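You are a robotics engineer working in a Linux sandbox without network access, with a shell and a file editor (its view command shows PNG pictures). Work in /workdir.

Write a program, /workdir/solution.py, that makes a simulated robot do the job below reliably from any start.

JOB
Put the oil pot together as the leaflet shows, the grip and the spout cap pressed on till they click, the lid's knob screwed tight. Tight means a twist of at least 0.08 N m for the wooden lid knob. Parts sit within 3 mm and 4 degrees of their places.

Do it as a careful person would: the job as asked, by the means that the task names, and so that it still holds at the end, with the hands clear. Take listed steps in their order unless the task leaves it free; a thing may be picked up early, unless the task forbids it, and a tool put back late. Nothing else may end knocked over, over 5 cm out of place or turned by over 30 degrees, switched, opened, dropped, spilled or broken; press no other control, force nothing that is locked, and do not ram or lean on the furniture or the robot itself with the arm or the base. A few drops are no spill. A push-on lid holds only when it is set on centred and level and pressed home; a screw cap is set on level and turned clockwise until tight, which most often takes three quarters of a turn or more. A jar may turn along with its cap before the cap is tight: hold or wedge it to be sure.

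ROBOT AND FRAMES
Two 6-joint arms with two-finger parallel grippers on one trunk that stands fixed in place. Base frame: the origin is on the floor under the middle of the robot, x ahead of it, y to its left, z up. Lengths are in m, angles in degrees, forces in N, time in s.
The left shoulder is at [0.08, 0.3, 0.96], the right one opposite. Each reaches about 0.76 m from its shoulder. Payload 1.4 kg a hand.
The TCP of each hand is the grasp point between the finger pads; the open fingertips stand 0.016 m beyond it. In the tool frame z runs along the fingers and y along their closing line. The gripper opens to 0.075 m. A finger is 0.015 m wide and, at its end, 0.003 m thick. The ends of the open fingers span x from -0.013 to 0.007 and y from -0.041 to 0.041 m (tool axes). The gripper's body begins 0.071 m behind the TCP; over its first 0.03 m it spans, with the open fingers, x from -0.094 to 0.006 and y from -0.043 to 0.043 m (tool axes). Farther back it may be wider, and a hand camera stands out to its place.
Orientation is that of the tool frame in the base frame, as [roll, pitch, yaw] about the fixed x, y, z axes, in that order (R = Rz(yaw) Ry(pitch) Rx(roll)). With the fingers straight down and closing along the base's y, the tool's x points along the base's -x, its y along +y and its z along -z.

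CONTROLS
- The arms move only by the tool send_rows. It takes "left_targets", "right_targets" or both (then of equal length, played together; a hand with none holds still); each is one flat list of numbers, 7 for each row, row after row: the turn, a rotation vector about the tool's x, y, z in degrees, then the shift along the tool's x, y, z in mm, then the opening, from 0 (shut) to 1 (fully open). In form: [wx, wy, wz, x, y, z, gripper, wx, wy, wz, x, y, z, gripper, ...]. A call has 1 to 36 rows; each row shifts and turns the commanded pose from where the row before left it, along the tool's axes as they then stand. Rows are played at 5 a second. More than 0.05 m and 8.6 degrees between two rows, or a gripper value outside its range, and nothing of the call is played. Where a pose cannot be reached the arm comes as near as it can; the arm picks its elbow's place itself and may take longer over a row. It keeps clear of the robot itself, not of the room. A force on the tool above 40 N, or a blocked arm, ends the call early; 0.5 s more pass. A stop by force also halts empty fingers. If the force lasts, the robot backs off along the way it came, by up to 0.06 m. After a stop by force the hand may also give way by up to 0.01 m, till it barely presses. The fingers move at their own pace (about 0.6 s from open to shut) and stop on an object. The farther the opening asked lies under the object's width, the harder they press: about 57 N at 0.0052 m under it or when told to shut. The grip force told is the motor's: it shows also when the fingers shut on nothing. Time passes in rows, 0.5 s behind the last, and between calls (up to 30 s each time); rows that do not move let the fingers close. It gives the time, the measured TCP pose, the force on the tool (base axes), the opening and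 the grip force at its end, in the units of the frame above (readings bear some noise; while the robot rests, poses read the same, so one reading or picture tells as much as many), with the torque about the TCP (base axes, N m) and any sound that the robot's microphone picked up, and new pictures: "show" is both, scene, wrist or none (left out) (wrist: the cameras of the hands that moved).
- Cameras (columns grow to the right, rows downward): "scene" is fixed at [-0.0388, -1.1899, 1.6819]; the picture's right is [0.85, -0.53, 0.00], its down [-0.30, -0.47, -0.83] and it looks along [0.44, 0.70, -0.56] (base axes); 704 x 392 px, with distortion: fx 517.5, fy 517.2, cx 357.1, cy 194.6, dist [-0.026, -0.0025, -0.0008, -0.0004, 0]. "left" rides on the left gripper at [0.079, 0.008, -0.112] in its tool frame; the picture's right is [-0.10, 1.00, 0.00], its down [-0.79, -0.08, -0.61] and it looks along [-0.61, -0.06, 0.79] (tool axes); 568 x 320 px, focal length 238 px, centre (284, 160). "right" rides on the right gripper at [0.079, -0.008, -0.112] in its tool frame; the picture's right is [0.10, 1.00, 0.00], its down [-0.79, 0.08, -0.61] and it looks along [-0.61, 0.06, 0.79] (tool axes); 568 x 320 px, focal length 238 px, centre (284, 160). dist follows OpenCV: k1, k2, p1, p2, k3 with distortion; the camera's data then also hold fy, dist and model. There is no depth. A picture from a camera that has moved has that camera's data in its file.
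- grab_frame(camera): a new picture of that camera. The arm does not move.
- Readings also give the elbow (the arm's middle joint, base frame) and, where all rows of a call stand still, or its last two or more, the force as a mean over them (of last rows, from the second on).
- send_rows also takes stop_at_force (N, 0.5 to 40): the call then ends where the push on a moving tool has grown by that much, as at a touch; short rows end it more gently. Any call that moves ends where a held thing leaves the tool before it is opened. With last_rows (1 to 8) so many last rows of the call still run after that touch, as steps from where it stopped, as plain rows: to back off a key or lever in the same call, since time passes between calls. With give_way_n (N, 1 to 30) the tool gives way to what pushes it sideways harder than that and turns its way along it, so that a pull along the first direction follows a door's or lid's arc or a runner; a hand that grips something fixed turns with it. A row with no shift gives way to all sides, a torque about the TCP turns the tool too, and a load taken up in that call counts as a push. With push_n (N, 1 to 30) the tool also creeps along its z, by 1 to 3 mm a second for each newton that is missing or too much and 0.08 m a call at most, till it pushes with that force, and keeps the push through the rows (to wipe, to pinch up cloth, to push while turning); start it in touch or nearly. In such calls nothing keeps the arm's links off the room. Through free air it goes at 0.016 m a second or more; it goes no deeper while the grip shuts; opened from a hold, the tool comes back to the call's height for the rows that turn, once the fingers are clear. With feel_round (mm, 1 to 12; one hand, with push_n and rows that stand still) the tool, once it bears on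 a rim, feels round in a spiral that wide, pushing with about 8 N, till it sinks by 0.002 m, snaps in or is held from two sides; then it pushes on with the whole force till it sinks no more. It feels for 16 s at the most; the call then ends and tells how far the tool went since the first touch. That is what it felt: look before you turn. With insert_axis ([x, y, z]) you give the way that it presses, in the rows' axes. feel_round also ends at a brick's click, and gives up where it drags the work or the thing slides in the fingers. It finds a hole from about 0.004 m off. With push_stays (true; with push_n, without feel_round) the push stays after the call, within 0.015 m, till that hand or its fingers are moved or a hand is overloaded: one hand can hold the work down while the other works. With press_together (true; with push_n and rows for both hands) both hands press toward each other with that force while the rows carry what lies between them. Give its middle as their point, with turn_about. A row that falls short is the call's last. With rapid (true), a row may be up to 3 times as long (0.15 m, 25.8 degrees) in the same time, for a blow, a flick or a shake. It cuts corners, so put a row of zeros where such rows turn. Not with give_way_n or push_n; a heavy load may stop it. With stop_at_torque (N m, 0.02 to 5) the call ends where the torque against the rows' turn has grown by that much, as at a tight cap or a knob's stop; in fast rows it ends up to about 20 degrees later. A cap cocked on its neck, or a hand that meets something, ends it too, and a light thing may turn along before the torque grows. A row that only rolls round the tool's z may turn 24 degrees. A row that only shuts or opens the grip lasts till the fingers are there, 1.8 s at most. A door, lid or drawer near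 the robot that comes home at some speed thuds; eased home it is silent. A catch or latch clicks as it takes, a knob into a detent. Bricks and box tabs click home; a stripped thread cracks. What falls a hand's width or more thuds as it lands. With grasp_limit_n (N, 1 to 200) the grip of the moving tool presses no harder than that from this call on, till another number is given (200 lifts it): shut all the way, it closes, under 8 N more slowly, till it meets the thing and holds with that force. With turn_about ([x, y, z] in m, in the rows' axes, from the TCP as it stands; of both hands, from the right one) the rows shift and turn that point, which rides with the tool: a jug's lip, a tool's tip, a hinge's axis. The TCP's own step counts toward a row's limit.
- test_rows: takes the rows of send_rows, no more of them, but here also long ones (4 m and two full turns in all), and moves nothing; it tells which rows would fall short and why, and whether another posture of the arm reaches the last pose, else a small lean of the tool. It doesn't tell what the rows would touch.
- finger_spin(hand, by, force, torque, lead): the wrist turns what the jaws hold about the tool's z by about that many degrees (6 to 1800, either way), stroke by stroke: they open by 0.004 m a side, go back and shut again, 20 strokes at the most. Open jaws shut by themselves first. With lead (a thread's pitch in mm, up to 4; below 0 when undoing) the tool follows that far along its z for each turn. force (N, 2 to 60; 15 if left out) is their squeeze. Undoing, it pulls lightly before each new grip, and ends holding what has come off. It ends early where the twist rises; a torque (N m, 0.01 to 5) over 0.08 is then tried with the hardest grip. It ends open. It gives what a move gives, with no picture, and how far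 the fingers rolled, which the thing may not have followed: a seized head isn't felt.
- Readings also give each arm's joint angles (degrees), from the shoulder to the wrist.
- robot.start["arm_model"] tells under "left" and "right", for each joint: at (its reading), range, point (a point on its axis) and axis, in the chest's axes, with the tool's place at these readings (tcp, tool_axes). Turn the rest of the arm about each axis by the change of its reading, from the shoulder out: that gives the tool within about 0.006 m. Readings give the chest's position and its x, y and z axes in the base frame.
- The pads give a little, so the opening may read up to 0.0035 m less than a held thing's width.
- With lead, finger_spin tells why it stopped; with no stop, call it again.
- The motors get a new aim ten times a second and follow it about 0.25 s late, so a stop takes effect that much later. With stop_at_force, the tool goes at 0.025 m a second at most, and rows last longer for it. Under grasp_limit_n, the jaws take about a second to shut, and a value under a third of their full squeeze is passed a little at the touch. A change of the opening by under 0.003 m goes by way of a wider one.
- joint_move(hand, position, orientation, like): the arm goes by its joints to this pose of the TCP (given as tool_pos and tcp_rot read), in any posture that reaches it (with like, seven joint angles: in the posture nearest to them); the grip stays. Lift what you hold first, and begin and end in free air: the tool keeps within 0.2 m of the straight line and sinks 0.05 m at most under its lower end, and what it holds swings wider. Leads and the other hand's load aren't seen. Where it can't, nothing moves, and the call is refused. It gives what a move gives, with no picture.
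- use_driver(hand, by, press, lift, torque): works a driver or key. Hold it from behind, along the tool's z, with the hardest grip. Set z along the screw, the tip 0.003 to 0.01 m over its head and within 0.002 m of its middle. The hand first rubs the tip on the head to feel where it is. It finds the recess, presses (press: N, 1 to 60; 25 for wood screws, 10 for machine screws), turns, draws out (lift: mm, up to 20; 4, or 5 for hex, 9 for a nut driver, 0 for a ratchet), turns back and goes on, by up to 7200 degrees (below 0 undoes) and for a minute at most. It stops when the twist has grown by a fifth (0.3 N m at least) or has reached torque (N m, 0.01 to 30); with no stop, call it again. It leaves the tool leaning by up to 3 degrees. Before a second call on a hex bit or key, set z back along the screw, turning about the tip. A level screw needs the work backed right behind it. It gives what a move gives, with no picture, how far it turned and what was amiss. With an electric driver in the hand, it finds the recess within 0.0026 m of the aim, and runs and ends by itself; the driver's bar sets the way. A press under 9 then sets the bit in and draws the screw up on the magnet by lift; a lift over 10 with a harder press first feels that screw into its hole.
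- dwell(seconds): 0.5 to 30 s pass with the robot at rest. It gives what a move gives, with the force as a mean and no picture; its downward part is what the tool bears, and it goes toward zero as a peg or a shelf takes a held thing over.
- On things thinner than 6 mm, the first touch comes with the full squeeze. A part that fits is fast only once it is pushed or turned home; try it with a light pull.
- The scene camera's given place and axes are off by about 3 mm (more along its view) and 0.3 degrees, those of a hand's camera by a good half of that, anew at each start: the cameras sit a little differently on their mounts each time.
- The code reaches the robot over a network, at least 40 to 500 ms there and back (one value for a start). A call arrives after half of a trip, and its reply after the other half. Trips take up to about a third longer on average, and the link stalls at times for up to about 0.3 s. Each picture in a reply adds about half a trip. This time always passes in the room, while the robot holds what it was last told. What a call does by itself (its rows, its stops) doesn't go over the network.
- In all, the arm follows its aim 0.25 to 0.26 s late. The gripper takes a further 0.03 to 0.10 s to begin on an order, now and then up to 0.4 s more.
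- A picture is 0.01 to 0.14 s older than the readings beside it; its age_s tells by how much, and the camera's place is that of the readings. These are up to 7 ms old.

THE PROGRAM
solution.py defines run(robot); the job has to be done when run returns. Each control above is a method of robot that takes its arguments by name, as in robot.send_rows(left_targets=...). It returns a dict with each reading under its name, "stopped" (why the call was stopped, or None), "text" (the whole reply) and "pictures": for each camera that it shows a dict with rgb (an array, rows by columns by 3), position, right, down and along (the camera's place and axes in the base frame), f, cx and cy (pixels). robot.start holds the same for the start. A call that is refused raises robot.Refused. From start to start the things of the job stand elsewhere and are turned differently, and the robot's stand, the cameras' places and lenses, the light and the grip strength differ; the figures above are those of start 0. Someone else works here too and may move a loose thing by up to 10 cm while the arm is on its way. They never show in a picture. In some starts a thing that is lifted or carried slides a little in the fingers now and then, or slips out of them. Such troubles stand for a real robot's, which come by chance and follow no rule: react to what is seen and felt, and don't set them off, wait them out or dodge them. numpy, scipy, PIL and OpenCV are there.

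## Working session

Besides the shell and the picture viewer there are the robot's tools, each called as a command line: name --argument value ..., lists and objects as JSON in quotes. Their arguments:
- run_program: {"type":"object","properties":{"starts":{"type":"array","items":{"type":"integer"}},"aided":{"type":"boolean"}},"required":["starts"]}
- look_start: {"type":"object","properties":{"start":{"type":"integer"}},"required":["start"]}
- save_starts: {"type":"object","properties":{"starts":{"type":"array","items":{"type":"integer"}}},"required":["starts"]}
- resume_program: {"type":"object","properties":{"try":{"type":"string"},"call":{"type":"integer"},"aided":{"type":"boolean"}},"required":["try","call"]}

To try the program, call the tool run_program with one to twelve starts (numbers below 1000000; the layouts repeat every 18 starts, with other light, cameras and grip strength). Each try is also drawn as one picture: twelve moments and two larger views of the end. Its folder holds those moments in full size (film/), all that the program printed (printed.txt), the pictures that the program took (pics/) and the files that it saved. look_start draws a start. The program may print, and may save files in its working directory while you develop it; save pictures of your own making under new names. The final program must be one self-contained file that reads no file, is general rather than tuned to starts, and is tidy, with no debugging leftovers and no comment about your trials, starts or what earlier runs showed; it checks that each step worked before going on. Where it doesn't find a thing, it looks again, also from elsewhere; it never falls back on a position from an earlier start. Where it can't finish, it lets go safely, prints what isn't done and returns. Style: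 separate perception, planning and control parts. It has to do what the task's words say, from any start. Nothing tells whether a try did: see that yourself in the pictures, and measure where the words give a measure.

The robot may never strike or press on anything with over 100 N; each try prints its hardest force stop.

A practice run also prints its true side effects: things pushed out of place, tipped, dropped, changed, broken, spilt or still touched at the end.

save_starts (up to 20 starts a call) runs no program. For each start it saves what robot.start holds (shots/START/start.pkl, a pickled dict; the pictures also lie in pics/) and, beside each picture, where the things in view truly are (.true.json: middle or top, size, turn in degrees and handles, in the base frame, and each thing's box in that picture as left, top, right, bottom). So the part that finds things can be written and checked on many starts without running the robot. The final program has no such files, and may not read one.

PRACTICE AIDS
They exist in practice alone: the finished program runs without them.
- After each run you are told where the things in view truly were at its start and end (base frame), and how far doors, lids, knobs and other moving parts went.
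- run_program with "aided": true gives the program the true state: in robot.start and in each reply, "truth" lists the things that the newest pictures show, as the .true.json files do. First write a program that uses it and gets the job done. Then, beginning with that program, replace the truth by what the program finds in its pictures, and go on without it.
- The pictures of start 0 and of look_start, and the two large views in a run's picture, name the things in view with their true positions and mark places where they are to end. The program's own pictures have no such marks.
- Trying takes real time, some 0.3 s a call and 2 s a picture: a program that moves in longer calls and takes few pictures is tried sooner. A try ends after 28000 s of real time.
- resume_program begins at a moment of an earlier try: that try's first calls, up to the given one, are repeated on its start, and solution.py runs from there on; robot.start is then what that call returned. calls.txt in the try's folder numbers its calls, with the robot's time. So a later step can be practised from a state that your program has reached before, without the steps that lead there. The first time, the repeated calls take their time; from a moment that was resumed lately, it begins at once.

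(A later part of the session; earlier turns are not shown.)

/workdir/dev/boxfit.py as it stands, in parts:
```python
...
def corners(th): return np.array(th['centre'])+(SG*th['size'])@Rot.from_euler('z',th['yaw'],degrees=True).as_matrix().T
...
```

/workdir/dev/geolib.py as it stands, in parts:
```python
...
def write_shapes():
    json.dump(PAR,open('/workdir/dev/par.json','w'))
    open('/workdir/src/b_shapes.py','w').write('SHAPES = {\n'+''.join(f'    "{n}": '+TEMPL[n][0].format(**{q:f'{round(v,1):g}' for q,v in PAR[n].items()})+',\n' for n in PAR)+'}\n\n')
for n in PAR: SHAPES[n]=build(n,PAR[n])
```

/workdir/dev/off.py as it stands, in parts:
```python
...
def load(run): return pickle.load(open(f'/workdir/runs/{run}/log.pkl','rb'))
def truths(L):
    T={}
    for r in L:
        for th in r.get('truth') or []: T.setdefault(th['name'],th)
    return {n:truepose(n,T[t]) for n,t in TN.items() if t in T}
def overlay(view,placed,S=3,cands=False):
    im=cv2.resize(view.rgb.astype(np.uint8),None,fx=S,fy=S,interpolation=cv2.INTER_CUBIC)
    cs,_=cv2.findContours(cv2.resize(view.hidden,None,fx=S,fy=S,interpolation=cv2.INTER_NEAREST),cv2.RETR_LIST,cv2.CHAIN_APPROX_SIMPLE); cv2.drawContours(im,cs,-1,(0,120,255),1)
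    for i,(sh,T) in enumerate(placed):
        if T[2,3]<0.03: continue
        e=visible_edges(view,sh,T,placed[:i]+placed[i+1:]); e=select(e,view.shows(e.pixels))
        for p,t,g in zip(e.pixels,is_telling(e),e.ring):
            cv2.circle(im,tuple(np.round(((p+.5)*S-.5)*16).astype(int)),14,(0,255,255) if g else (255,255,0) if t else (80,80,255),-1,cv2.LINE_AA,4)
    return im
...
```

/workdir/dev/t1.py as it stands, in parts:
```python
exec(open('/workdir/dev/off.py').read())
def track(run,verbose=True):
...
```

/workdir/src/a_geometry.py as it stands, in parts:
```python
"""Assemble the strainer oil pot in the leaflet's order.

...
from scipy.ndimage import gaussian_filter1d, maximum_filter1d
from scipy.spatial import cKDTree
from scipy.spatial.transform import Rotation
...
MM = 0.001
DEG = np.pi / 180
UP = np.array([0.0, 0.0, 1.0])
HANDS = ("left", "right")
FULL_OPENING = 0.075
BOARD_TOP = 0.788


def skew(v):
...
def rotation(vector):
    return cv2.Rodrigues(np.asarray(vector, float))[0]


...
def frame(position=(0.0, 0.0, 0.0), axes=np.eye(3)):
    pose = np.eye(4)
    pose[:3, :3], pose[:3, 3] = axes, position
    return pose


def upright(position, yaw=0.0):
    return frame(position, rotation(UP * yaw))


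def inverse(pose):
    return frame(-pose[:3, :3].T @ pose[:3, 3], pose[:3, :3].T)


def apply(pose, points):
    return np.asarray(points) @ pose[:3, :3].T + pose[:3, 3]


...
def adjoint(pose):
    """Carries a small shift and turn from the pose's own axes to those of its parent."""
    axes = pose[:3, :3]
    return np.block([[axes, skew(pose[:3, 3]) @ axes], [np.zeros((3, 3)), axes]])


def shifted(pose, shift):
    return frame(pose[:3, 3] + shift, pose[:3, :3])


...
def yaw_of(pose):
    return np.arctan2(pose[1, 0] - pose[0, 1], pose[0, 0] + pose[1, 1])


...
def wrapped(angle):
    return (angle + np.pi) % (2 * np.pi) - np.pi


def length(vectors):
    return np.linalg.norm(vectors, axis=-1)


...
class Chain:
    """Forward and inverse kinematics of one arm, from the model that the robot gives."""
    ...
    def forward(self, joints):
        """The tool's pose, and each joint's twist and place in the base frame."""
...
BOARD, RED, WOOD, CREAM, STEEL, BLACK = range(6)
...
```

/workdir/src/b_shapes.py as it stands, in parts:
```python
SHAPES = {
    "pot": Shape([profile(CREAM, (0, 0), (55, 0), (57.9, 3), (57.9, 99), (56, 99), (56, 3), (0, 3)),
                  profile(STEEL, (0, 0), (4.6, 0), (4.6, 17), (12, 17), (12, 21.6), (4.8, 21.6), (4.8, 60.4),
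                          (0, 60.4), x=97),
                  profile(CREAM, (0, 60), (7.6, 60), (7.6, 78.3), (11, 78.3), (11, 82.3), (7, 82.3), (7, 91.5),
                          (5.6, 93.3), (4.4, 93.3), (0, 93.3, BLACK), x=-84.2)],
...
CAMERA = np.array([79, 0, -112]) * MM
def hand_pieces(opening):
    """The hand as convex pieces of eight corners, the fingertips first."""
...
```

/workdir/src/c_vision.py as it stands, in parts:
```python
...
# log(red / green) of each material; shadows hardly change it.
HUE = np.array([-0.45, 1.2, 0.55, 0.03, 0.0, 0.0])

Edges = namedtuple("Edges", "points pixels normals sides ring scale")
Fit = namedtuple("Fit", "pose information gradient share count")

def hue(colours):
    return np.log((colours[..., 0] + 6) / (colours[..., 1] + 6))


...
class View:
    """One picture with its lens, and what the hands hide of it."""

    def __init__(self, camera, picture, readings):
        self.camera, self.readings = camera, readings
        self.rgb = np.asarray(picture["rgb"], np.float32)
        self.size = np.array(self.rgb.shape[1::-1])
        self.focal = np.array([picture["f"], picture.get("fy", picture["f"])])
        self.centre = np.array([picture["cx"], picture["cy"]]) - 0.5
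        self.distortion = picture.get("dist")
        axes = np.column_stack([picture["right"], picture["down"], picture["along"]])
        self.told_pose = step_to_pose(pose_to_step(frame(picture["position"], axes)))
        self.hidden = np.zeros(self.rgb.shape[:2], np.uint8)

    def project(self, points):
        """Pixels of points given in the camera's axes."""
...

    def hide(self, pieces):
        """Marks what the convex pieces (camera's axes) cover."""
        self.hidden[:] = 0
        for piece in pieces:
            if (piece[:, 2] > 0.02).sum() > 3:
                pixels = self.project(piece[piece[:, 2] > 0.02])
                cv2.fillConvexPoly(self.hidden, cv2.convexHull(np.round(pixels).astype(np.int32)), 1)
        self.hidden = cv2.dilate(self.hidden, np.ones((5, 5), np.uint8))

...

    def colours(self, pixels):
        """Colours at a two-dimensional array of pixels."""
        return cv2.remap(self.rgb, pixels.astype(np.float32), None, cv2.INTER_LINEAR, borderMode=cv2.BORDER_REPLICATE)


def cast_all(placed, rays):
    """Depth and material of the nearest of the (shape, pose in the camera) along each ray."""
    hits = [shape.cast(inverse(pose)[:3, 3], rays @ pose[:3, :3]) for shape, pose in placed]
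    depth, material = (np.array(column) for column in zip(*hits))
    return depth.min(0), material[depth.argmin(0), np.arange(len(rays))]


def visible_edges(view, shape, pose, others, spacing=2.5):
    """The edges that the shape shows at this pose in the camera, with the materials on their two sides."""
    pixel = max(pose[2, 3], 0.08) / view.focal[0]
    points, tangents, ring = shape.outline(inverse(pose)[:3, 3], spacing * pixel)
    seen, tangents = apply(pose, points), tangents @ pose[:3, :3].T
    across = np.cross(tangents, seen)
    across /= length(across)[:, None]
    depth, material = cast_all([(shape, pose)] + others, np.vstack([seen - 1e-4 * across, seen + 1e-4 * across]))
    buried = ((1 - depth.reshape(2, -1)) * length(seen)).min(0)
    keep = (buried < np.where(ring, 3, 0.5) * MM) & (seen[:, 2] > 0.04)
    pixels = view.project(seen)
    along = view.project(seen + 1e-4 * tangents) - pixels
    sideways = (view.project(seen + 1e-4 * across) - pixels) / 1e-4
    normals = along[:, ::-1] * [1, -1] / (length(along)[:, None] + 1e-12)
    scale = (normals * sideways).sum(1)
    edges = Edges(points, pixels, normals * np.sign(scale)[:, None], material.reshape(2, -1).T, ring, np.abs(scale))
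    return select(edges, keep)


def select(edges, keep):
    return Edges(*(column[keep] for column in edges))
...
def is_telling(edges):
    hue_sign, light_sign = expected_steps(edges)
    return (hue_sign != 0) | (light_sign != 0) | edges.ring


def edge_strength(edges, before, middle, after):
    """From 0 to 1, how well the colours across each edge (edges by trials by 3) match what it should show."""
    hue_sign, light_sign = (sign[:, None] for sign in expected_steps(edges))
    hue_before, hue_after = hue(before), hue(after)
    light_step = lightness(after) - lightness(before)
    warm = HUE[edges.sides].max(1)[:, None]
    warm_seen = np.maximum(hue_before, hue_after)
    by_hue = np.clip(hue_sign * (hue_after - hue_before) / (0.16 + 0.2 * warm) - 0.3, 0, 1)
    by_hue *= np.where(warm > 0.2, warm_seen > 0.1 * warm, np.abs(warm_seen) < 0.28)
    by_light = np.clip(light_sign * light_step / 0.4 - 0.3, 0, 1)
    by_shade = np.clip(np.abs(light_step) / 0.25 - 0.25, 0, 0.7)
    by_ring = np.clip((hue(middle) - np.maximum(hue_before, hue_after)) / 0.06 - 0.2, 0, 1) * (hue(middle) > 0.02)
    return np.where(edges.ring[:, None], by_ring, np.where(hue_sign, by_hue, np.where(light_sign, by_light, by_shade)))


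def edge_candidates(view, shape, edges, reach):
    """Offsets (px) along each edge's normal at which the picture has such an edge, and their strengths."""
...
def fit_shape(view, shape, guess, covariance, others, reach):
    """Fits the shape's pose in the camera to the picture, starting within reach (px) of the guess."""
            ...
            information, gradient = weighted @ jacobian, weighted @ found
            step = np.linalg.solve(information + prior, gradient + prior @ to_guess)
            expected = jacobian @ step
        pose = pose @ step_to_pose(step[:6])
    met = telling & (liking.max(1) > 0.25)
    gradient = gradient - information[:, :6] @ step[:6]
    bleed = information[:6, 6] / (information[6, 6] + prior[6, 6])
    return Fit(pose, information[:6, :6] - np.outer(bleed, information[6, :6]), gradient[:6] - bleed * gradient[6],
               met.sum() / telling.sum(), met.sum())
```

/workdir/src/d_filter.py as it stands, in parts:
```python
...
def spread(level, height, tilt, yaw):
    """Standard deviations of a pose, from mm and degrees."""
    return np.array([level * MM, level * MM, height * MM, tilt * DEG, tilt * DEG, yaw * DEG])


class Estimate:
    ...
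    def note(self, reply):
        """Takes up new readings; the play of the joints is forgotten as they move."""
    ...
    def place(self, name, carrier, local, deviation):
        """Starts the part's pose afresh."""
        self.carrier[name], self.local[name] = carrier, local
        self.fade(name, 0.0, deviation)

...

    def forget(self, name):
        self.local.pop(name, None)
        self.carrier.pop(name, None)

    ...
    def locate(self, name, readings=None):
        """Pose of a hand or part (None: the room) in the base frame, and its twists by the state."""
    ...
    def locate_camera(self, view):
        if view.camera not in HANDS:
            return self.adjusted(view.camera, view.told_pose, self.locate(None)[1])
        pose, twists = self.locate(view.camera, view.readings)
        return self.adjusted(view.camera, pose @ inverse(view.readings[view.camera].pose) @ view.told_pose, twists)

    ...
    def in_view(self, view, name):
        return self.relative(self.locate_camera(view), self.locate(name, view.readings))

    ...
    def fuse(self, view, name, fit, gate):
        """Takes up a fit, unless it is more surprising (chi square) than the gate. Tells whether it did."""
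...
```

```bash
cd /workdir && export OMP_NUM_THREADS=1; python - <<'E'
s=open('src/b_shapes.py').read()
s+='''def cube(half):
    return np.array(list(itertools.product((-half, half), repeat=3)))


class Hull:
    """A dark body made of convex pieces, each given by its corners."""

    def __init__(self, pieces):
        planes = [np.unique(ConvexHull(piece).equations.round(6), axis=0) for piece in pieces]
        self.first = np.cumsum([0] + [len(some) for some in planes[:-1]])
        self.planes = np.vstack(planes) - [0, 0, 0, 1.5 * MM]

    def cast(self, origin, rays):
        """How far along each ray it first meets the body, and the material there."""
        closing = rays @ self.planes[:, :3].T + 1e-12
        t = -(self.planes[:, :3] @ origin + self.planes[:, 3]) / closing
        enter = np.maximum.reduceat(np.where(closing < 0, t, -np.inf), self.first, axis=1)
        leave = np.minimum.reduceat(np.where(closing > 0, t, np.inf), self.first, axis=1)
        depth = np.where((enter > 0) & (enter < leave), enter, np.inf).min(1)
        return depth, np.where(np.isfinite(depth), BLACK, BOARD)


'''
open('src/b_shapes.py','w').write(s)
s=open('src/a_geometry.py').read().replace("import cKDTree","import ConvexHull, cKDTree").replace("BOARD_TOP = 0.788\n","BOARD_TOP = 0.788\nCOUNTER_TOP = 0.780\n")
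open('src/a_geometry.py','w').write(s)

s=open('src/c_vision.py').read()
a=s.index('    def hide(self'); b=s.index('    def colours(self')
s=s[:a]+'''    def rays(self, pixels):
        """Directions, in the camera's axes, of these pixels."""
        rays = np.c_[(pixels - self.centre) / self.focal, np.ones(len(pixels))]
        for _ in range(4):
            rays[:, :2] += (pixels - self.project(rays)) / self.focal
        return rays

    def lattice(self, spacing):
        """Pixels spread evenly over the picture, as rows by columns by 2."""
        return np.stack(np.meshgrid(*(np.arange(0, size, spacing) + (spacing - 1) / 2 for size in self.size)), -1)

    def shows(self, pixels):
        return ((pixels > 2) & (pixels < self.size - 3)).all(-1)

'''+s[b:]
s=s.replace('        self.hidden = np.zeros(self.rgb.shape[:2], np.uint8)\n','').replace('One picture with its lens, and what the hands hide of it.','One picture with its lens and the readings that go with it.')
s=s.replace('''    return select(edges, keep)


def select''','''    return select(edges, keep & view.shows(pixels + 0 if True else 0))


def select''').replace(" & view.shows(pixels + 0 if True else 0)","")
s=s.replace('"pose information gradient share count")','"pose information gradient share count sought")').replace("met.sum() / telling.sum(), met.sum())","met.sum() / telling.sum(), met.sum(), telling.sum())")
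s=s.replace("HUE = np.array([-0.45, 1.2, 0.55, 0.03, 0.0, 0.0])","HUE = np.array([-0.32, 1.1, 0.42, 0.06, 0.02, 0.0])")
s=s.replace("(0.16 + 0.2 * warm) - 0.3","(0.14 + 0.22 * warm) - 0.3")
s+='''def face_spots(shape, pose, others):
    """Points (camera's axes) spread over what the shape shows of itself, and their materials."""
    skin = apply(pose, shape.skin(12))
    flat = skin[:, :2] / np.maximum(skin[:, 2:], 0.02)
    shares = np.array(list(itertools.product(np.linspace(0.16, 0.84, 6), repeat=2)))
    rays = np.c_[flat.min(0) + shares * np.ptp(flat, axis=0), np.ones(len(shares))]
    depth, material = cast_all([(shape, pose)], rays)
    keep = depth < (cast_all(others, rays)[0] if others else np.inf)
    return rays[keep] * depth[keep, None], material[keep]


def looks_like(materials, colours):
    """Whether the colours (spots by trials by 3) may be those of the spots' materials."""
    red, yellow = hue(colours), np.log((colours[..., 1] + 6) / (colours[..., 2] + 6))
    grey, bright = np.abs(red - 0.05) < 0.22, colours.mean(-1)
    tests = np.stack([red < -0.17, (red > 0.4) & (red > 1.3 * yellow), (red > 0.16) & (red < 0.8) & (yellow > 0.6 * red),
                      grey & (bright > 45), grey & (yellow < 0.28), grey & (bright < 85)])
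    return tests[materials, np.arange(len(materials))]


def colour_share(view, shape, pose, others):
    """The share of the shape's face that has its colours, and the share that is in sight."""
    spots, materials = face_spots(shape, pose, others)
    pixels = view.project(spots)
    shown = view.shows(pixels)
    if not shown.any():
        return 0.0, 0.0
    matches = looks_like(materials, view.colours(pixels[:, None]))[shown]
    return matches.mean(), shown.sum() / len(face_spots(shape, pose, [])[0])


def score_shifts(view, shape, pose, shifts, is_free):
    """How well the picture shows the shape at each of many small shifts (camera's axes) of its pose."""
    scores = np.zeros(len(shifts))
    spots, materials = face_spots(shape, pose, [])
    if len(spots) < 8:
        return scores
    pixels = view.project(spots[:, None] + shifts)
    free = is_free(pixels)
    coloured = (looks_like(materials, view.colours(pixels)) & free).sum(0) / np.maximum(free.sum(0), 1)
    likely = (free.mean(0) > 0.55) & (coloured > 0.65)
    if not likely.any():
        return scores
    edges = visible_edges(view, shape, pose, [])
    telling = np.flatnonzero(is_telling(edges))
    if len(telling) < 8:
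        return scores
    edges = select(edges, telling[::1 + len(telling) // 50])
    pixels = view.project(apply(pose, edges.points)[:, None] + shifts[likely])
    free, normals = is_free(pixels), edges.normals[:, None] * np.where(edges.ring, 1.3, 0.8)[:, None, None]
    before, after = view.colours(pixels - 3 * normals), view.colours(pixels + 3 * normals)
    strength = np.max([edge_strength(edges, before, view.colours(pixels + k * normals), after) for k in (-1, 0, 1)], 0)
    scores[likely] = coloured[likely] * (strength * free).sum(0) / (0.8 * free.sum(0) + 0.2 * len(free))
    return scores


'''
open('src/c_vision.py','w').write(s)
E
cat > src/e_scene.py <<'E'
def standing_ways(name):
    """The ways in which a part may stand, as poses over a point of the worktop."""
    ways = [np.eye(4)]
    if name == "lid":  # over the board's edge it tips
        ways += [frame(-1.5 * MM * UP, rotation(rotation(UP * turn) @ [9 * DEG, 0, 0]))
                 for turn in np.arange(8) * np.pi / 4]
    return ways


class Scene(Estimate):
    """Finds the board and the parts in pictures, and keeps track of them."""

    GATE = 70
    TILE = 0.07

    def __init__(self, chains):
        super().__init__(chains)
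        self.board = None
        self.unturned = set()
        self.views = []
        self.found_at = {}

    def shape(self, name):
        """The part's shape, without its handle or tab for as long as their direction is unknown."""
        return SHAPES[name].body if name in self.unturned else SHAPES[name]

    def root(self, name):
        """The hand that carries the part, or the part at the bottom of its stack."""
        return name if self.carrier.get(name) is None else self.root(self.carrier[name])

    def add_view(self, camera, picture):
        self.views.append(View(camera, picture, self.readings))
        return self.views[-1]

    def arms(self, view):
        """The arms as a body and its pose in the camera."""
        pieces = []
        for hand, reading in view.readings.items():
            tool, joints = self.locate(hand, view.readings)[0], self.chains[hand].forward(reading.joints)[2]
            pieces += [apply(tool, piece) for piece in hand_pieces(reading.opening) + [CAMERA + cube(0.022)]]
            pieces += [np.vstack([a + cube(0.03), b + cube(0.03)]) for a, b in zip(joints[:4], joints[1:])]
        return Hull(pieces), inverse(self.locate_camera(view)[0])

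    def around(self, view, name, arms):
        """All that may hide the part or show behind it."""
        return [arms] + [(self.shape(other), self.in_view(view, other)[0]) for other in self.local if other != name]

    def find_board(self):
        """Takes the board's lowest and highest x and y from the green in all pictures."""
        cell, first = 0.005, np.array([0.15, -0.9])
        green = np.zeros((130, 360), np.uint8)
        for view in self.views:
            camera = inverse(self.locate_camera(view)[0])
            cells = np.moveaxis(np.indices(green.shape), 0, -1) * cell + first
            pixels = view.project(apply(camera, np.dstack([cells, np.full(green.shape, BOARD_TOP)])))
            colours = view.colours(pixels)
            green |= view.shows(pixels) & (hue(colours) < -0.2) & (colours[..., 1] > 1.05 * colours[..., 2])
        green = cv2.morphologyEx(green, cv2.MORPH_OPEN, np.ones((7, 7), np.uint8))
        count, labels, sizes, _ = cv2.connectedComponentsWithStats(green)
        cells = np.argwhere((labels > 0) & (sizes[labels, cv2.CC_STAT_AREA] > 300))
        if len(cells):
            self.board = np.array([cells.min(0), cells.max(0)]) * cell + first

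    def over_board(self, point, margin=0.0):
        return bool(np.all((point[:2] > self.board[0] + margin) & (point[:2] < self.board[1] - margin)))

    def set_down(self, name, pose, level=20.0):
        """Starts the pose of a part that rests on the worktop afresh."""
        firm = self.over_board(pose[:3, 3], 0.03 if name == "lid" else 0.01)
        deviation = spread(level, 0.2, 0.1, 3) if firm else spread(level, 4, 6, 3)
        self.place(name, None, pose, adjoint(frame(axes=pose[:3, :3].T)) * deviation)

    def fit(self, view, name, arms):
        """Fits the part to the picture near where it is believed to be."""
        pose, twists = self.in_view(view, name)
        middle = apply(pose, UP * SHAPES[name].height / 2)
        if middle[2] < 0.04 or (view.camera in HANDS and length(middle) > 0.55):
            return None
        covariance = twists @ self.covariance @ twists.T
        doubt = np.sqrt(np.trace(covariance[:3, :3]) + np.trace(covariance[3:5, 3:5]) * SHAPES[name].extent ** 2)
        reach = int(np.clip(3 + 3 * doubt * view.focal[0] / middle[2], 4, 36))
        return fit_shape(view, self.shape(name), pose, 4 * covariance + np.diag(spread(1, 1, 0.5, 0.5) ** 2),
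                         self.around(view, name, arms), reach)

    def confirm(self, view, name, arms):
        """True if the picture shows the part where it should be, False if it plainly does not, else None."""
        fit = self.fit(view, name, arms)
        if fit is None:
            return None
        coloured, in_sight = colour_share(view, self.shape(name), fit.pose, self.around(view, name, arms))
        self.last_fit = fit.share, fit.count, coloured, in_sight
        if fit.share > 0.5 and fit.count >= 12 and (coloured > 0.6 or in_sight < 0.15):
            if self.fuse(view, name, fit, self.GATE):
                return True
        return False if fit.sought >= 18 and in_sight > 0.35 else None

    def sightings(self, view, name, arms, region, ways):
        """The likeliest resting poses of the part within the region (lowest and highest x and y), best first."""
        shape, camera = SHAPES[name].body, arms[1]
        lattice = view.lattice(4)
        others = [item for other, item in zip([None] + [part for part in self.local if part != name],
                                              self.around(view, name, arms)) if self.root(other) != name]
        open_cells = np.isinf(cast_all(others, view.rays(lattice.reshape(-1, 2)))[0]).reshape(lattice.shape[:2])

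        def is_free(pixels):
            cell = np.clip(pixels, 0, view.size - 1).astype(int) // 4
            return view.shows(pixels) & open_cells[cell[..., 1], cell[..., 0]]

        found = []
        for x, y in itertools.product(*(np.arange(low + self.TILE / 2, high + self.TILE / 2, self.TILE)
                                        for low, high in region.T)):
            spot = np.array([x, y, BOARD_TOP])
            seen = apply(camera, spot)
            if seen[2] < 0.08 or np.abs(view.project(seen) / view.size - 0.5).max() > 0.75:
                continue
            if view.camera in HANDS and length(seen) > 0.6:
                continue
            count = int(self.TILE / max(1.7 * seen[2] / view.focal[0], 1.5 * MM)) + 1
            steps = ((np.arange(count) + 0.5) / count - 0.5) * self.TILE
            shifts = np.array(list(itertools.product(steps, steps, [0.0])))
            for way in ways:
                scores = score_shifts(view, shape, camera @ shifted(way, spot), shifts @ camera[:3, :3].T, is_free)
                if scores.max() > 0.3:
                    found.append((scores.max(), shifted(way, spot + shifts[scores.argmax()])))
        checked = []
        for _, pose in sorted(found, key=lambda item: -item[0])[:5]:
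            loose = adjoint(frame(axes=pose[:3, :3].T)) * spread(10, 3, 3, 5)
            fit = fit_shape(view, shape, camera @ pose, loose @ loose.T, others, 4)
            if fit is not None and fit.count >= 12:
                coloured, in_sight = colour_share(view, shape, fit.pose, others)
                if in_sight > 0.5 and not (name == "strainer" and self.is_lid(view, fit.pose, others)):
                    checked.append((fit.share * coloured, pose))
        return sorted(checked, key=lambda item: -item[0])

    @staticmethod
    def is_lid(view, pose, others):
        """Whether a disc that was taken for the strainer has the lid's red rim."""
        fit = fit_shape(view, SHAPES["lid"], pose @ frame(UP * 15 * MM), np.diag(spread(5, 5, 5, 1) ** 2), others, 4)
        return fit is not None and fit.share > 0.4

    def search(self, view, name, arms, region, ways=None, least=0.55):
        """Looks for the part on the worktop. Tells whether it was found."""
        sightings = self.sightings(view, name, arms, region, ways or standing_ways(name))
        self.last_sightings = sightings
        if not sightings or sightings[0][0] < least:
            return False
        self.set_down(name, sightings[0][1])
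        self.found_at[name] = self.views.index(view)
        if len(SHAPES[name].plates):
            self.unturned.add(name)
        pose = self.in_view(view, name)[0]
        fit = fit_shape(view, self.shape(name), pose, np.diag(spread(10, 3, 3, 5) ** 2), self.around(view, name, arms), 4)
        if fit is not None:
            self.fuse(view, name, fit, self.GATE)
        return True

    def find_turn(self, name):
        """Finds which way the pot's handle or the strainer's tab points, from the pictures since it was found."""
        turns = np.arange(0, 360, 3) * DEG
        scores = np.zeros(len(turns))
        shape = SHAPES[name]
        riders = [part for part in self.local if part != name and self.root(part) == name]
        for view in self.views[self.found_at[name]:][-7:]:
            pose = self.in_view(view, name)[0]
            if pose[2, 3] < 0.05 or not view.shows(view.project(pose[:3, 3])):
                continue
            others = [self.arms(view)] + [(self.shape(part), self.in_view(view, part)[0])
                                          for part in self.local if self.root(part) != name]
            for i, turn in enumerate(turns):
                turned = pose @ upright((0, 0, 0), turn)
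                placed = [(shape, turned)] + [(SHAPES[part], turned @ inverse(self.pose(name)) @ self.pose(part))
                                              for part in riders]
                for k, (piece, at) in enumerate(placed):
                    edges = visible_edges(view, piece, at, others + placed[:k] + placed[k + 1:])
                    outside = length(apply(inverse(turned) @ at, edges.points)[:, :2]) > shape.radius + 4 * MM
                    edges = select(edges, outside & is_telling(edges) & view.shows(edges.pixels))
                    if len(edges.points):
                        scores[i] += (edge_candidates(view, piece, edges, 2)[1].max(1) - 0.15).sum()
        best = scores.argmax()
        rival = scores[np.abs(wrapped(turns - turns[best])) > 25 * DEG].max()
        self.last_turn = scores[best], rival
        if scores[best] > max(1.5 * rival, rival + 6, 8):
            self.turn(name, turns[best])
            self.unturned.discard(name)


E
python - <<'E'
s=open('/workdir/src/d_filter.py').read()
s=s.replace('''    def forget(self, name):''','''    def turn(self, name, angle):
        """Turns the part about its own axis."""
        spin = upright((0, 0, 0), angle)
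        self.local[name] = self.local[name] @ spin
        change = np.eye(len(self.mean))
        change[self.at[name], self.at[name]] = adjoint(inverse(spin))
        self.covariance = change @ self.covariance @ change.T

    def forget(self, name):''')
open('/workdir/src/d_filter.py','w').write(s)
s=open('/workdir/dev/off.py').read()
s=s.replace("def overlay(view,placed,S=3,cands=False):","def overlay(view,placed,S=3,extra=[]):").replace("placed[:i]+placed[i+1:])","placed[:i]+placed[i+1:]+extra)")
s='\n'.join(l for l in s.split('\n') if 'findContours' not in l)
open('/workdir/dev/off.py','w').write(s)
E
cat > dev/t3.py <<'E'
exec(open('/workdir/dev/off.py').read())
import json
for st in [int(a) for a in sys.argv[1:]] or range(18):
    S=pickle.load(open(f'/workdir/shots/{st}/start.pkl','rb')); t=time.time()
    tr=json.load(open(glob.glob(f'/workdir/shots/{st}/pics/*scene*.true.json')[0])); tr=tr['things'] if isinstance(tr,dict) else tr
    TP=truths([{'truth':tr}]); b=[x for x in tr if 'green prep' in x['name']]
    E=Scene({h:Chain(S,h) for h in HANDS}); E.note(S); v=E.add_view('scene',S['pictures']['scene']); E.find_board(); arms=E.arms(v)
    msg=f"{st} board {((E.board-b[0]['centre'][:2])*100).round().astype(int).ravel() if b else E.board.ravel()}"
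    for n in SHAPES:
        ok=E.search(v,n,arms,E.board+[[-.02,-.06],[.04,.06]]); sc=E.last_sightings
        msg+=f" {n[:4]}:"+('-' if not sc else f"{sc[0][0]:.2f}/"+(f"{length((sc[0][1]-TP[n])[:2,3])*1000:.0f}" if n in TP else '?'))
        if ok and n in E.unturned:
            E.find_turn(n); msg+='[%.0f/%.0f'%E.last_turn+(']' if n in E.unturned or n not in TP else ' %.0f]'%(wrapped(yaw_of(E.pose(n))-yaw_of(TP[n]))/DEG))
    print(msg,round(time.time()-t,1))
E
python dev/t3.py
```

```text
0 board [-11 -40  10  31] pot:0.80/4[10/3 -2] cup:- cart:0.61/7 stra:0.43/4 grip:0.86/5 knob:0.96/2 cap:0.89/1 lid:0.70/5 3.4
1 board [-10   5  11  41] pot:0.63/19[6/5] cup:0.98/17 cart:0.39/723 stra:- grip:0.96/13 knob:- cap:0.83/14 lid:- 2.1
2 board [-12 -38  11  41] pot:0.83/7[9/7] cup:0.95/2 cart:0.54/5 stra:0.25/587 grip:0.89/12 knob:0.68/1 cap:0.89/5 lid:0.75/6 6.3
3 board [-10 -40  10  38] pot:- cup:- cart:0.63/2 stra:0.78/6[1/-1] grip:0.86/7 knob:0.86/5 cap:- lid:0.51/9 3.1
4 board [-10 -40  11  40] pot:0.67/6[25/2 -1] cup:0.92/5 cart:0.84/8 stra:0.50/11 grip:0.97/7 knob:1.00/6 cap:1.00/9 lid:0.44/21 5.2
5 board [-11 -40  10  33] pot:0.82/5[37/9 -1] cup:0.67/2 cart:0.84/1 stra:0.93/4[9/0 1] grip:0.77/4 knob:- cap:0.80/2 lid:0.48/6 4.2
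6 board [-11 -26  10  39] pot:0.88/4[21/4 2] cup:0.96/6 cart:0.80/1 stra:- grip:0.97/11 knob:- cap:0.94/5 lid:- 3.0
7 board [-12 -39  10  37] pot:0.81/8[18/4 -0] cup:- cart:0.90/5 stra:0.76/10[7/2] grip:0.93/6 knob:0.81/7 cap:0.79/5 lid:- 3.0
8 board [-11 -39  10  19] pot:0.81/8[15/9 3] cup:- cart:0.81/5 stra:0.77/15[7/0] grip:0.97/11 knob:0.94/6 cap:0.89/9 lid:- 3.0
9 board [-12 -37  10  41] pot:0.68/15[8/6] cup:0.97/19 cart:0.64/151 stra:0.29/609 grip:- knob:- cap:0.72/9 lid:0.56/17 2.8
10 board [0.42 0.12 0.54 0.34] pot:- cup:0.93/3 cart:- stra:- grip:- knob:- cap:- lid:0.25/15 1.1
11 board [-12 -39  10  32] pot:0.72/6[28/8 0] cup:- cart:0.86/9 stra:0.68/14[8/1] grip:0.89/7 knob:- cap:0.92/9 lid:- 2.6
12 board [-11 -40  10  36] pot:0.64/5[6/4] cup:0.88/27 cart:0.77/2 stra:0.83/2[9/-1 -4] grip:0.76/23 knob:0.94/6 cap:0.78/5 lid:0.47/5 5.0
13 board [ 0.41 -0.45  0.61  0.3 ] pot:- cup:0.81/18 cart:0.62/30 stra:0.33/545 grip:0.81/5 knob:0.94/12 cap:0.81/10 lid:0.62/5 3.0
14 board [-10   0   1  38] pot:0.75/9[17/7 -0] cup:0.95/10 cart:0.40/12 stra:- grip:0.83/13 knob:- cap:- lid:0.56/8 2.3
15 board [-12 -39  11  40] pot:0.69/4[10/7] cup:1.00/4 cart:0.52/9 stra:0.70/11[8/2] grip:0.83/6 knob:0.86/6 cap:- lid:0.50/12 4.9
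16 board [-10 -38  10  -6] pot:0.71/3[5/4] cup:- cart:0.56/7 stra:0.77/6[8/1] grip:- knob:0.82/3 cap:- lid:- 2.5
17 board [-10 -40  10  38] pot:- cup:- cart:0.49/8 stra:0.81/6[8/0] grip:0.93/4 knob:0.94/6 cap:- lid:- 2.9
```

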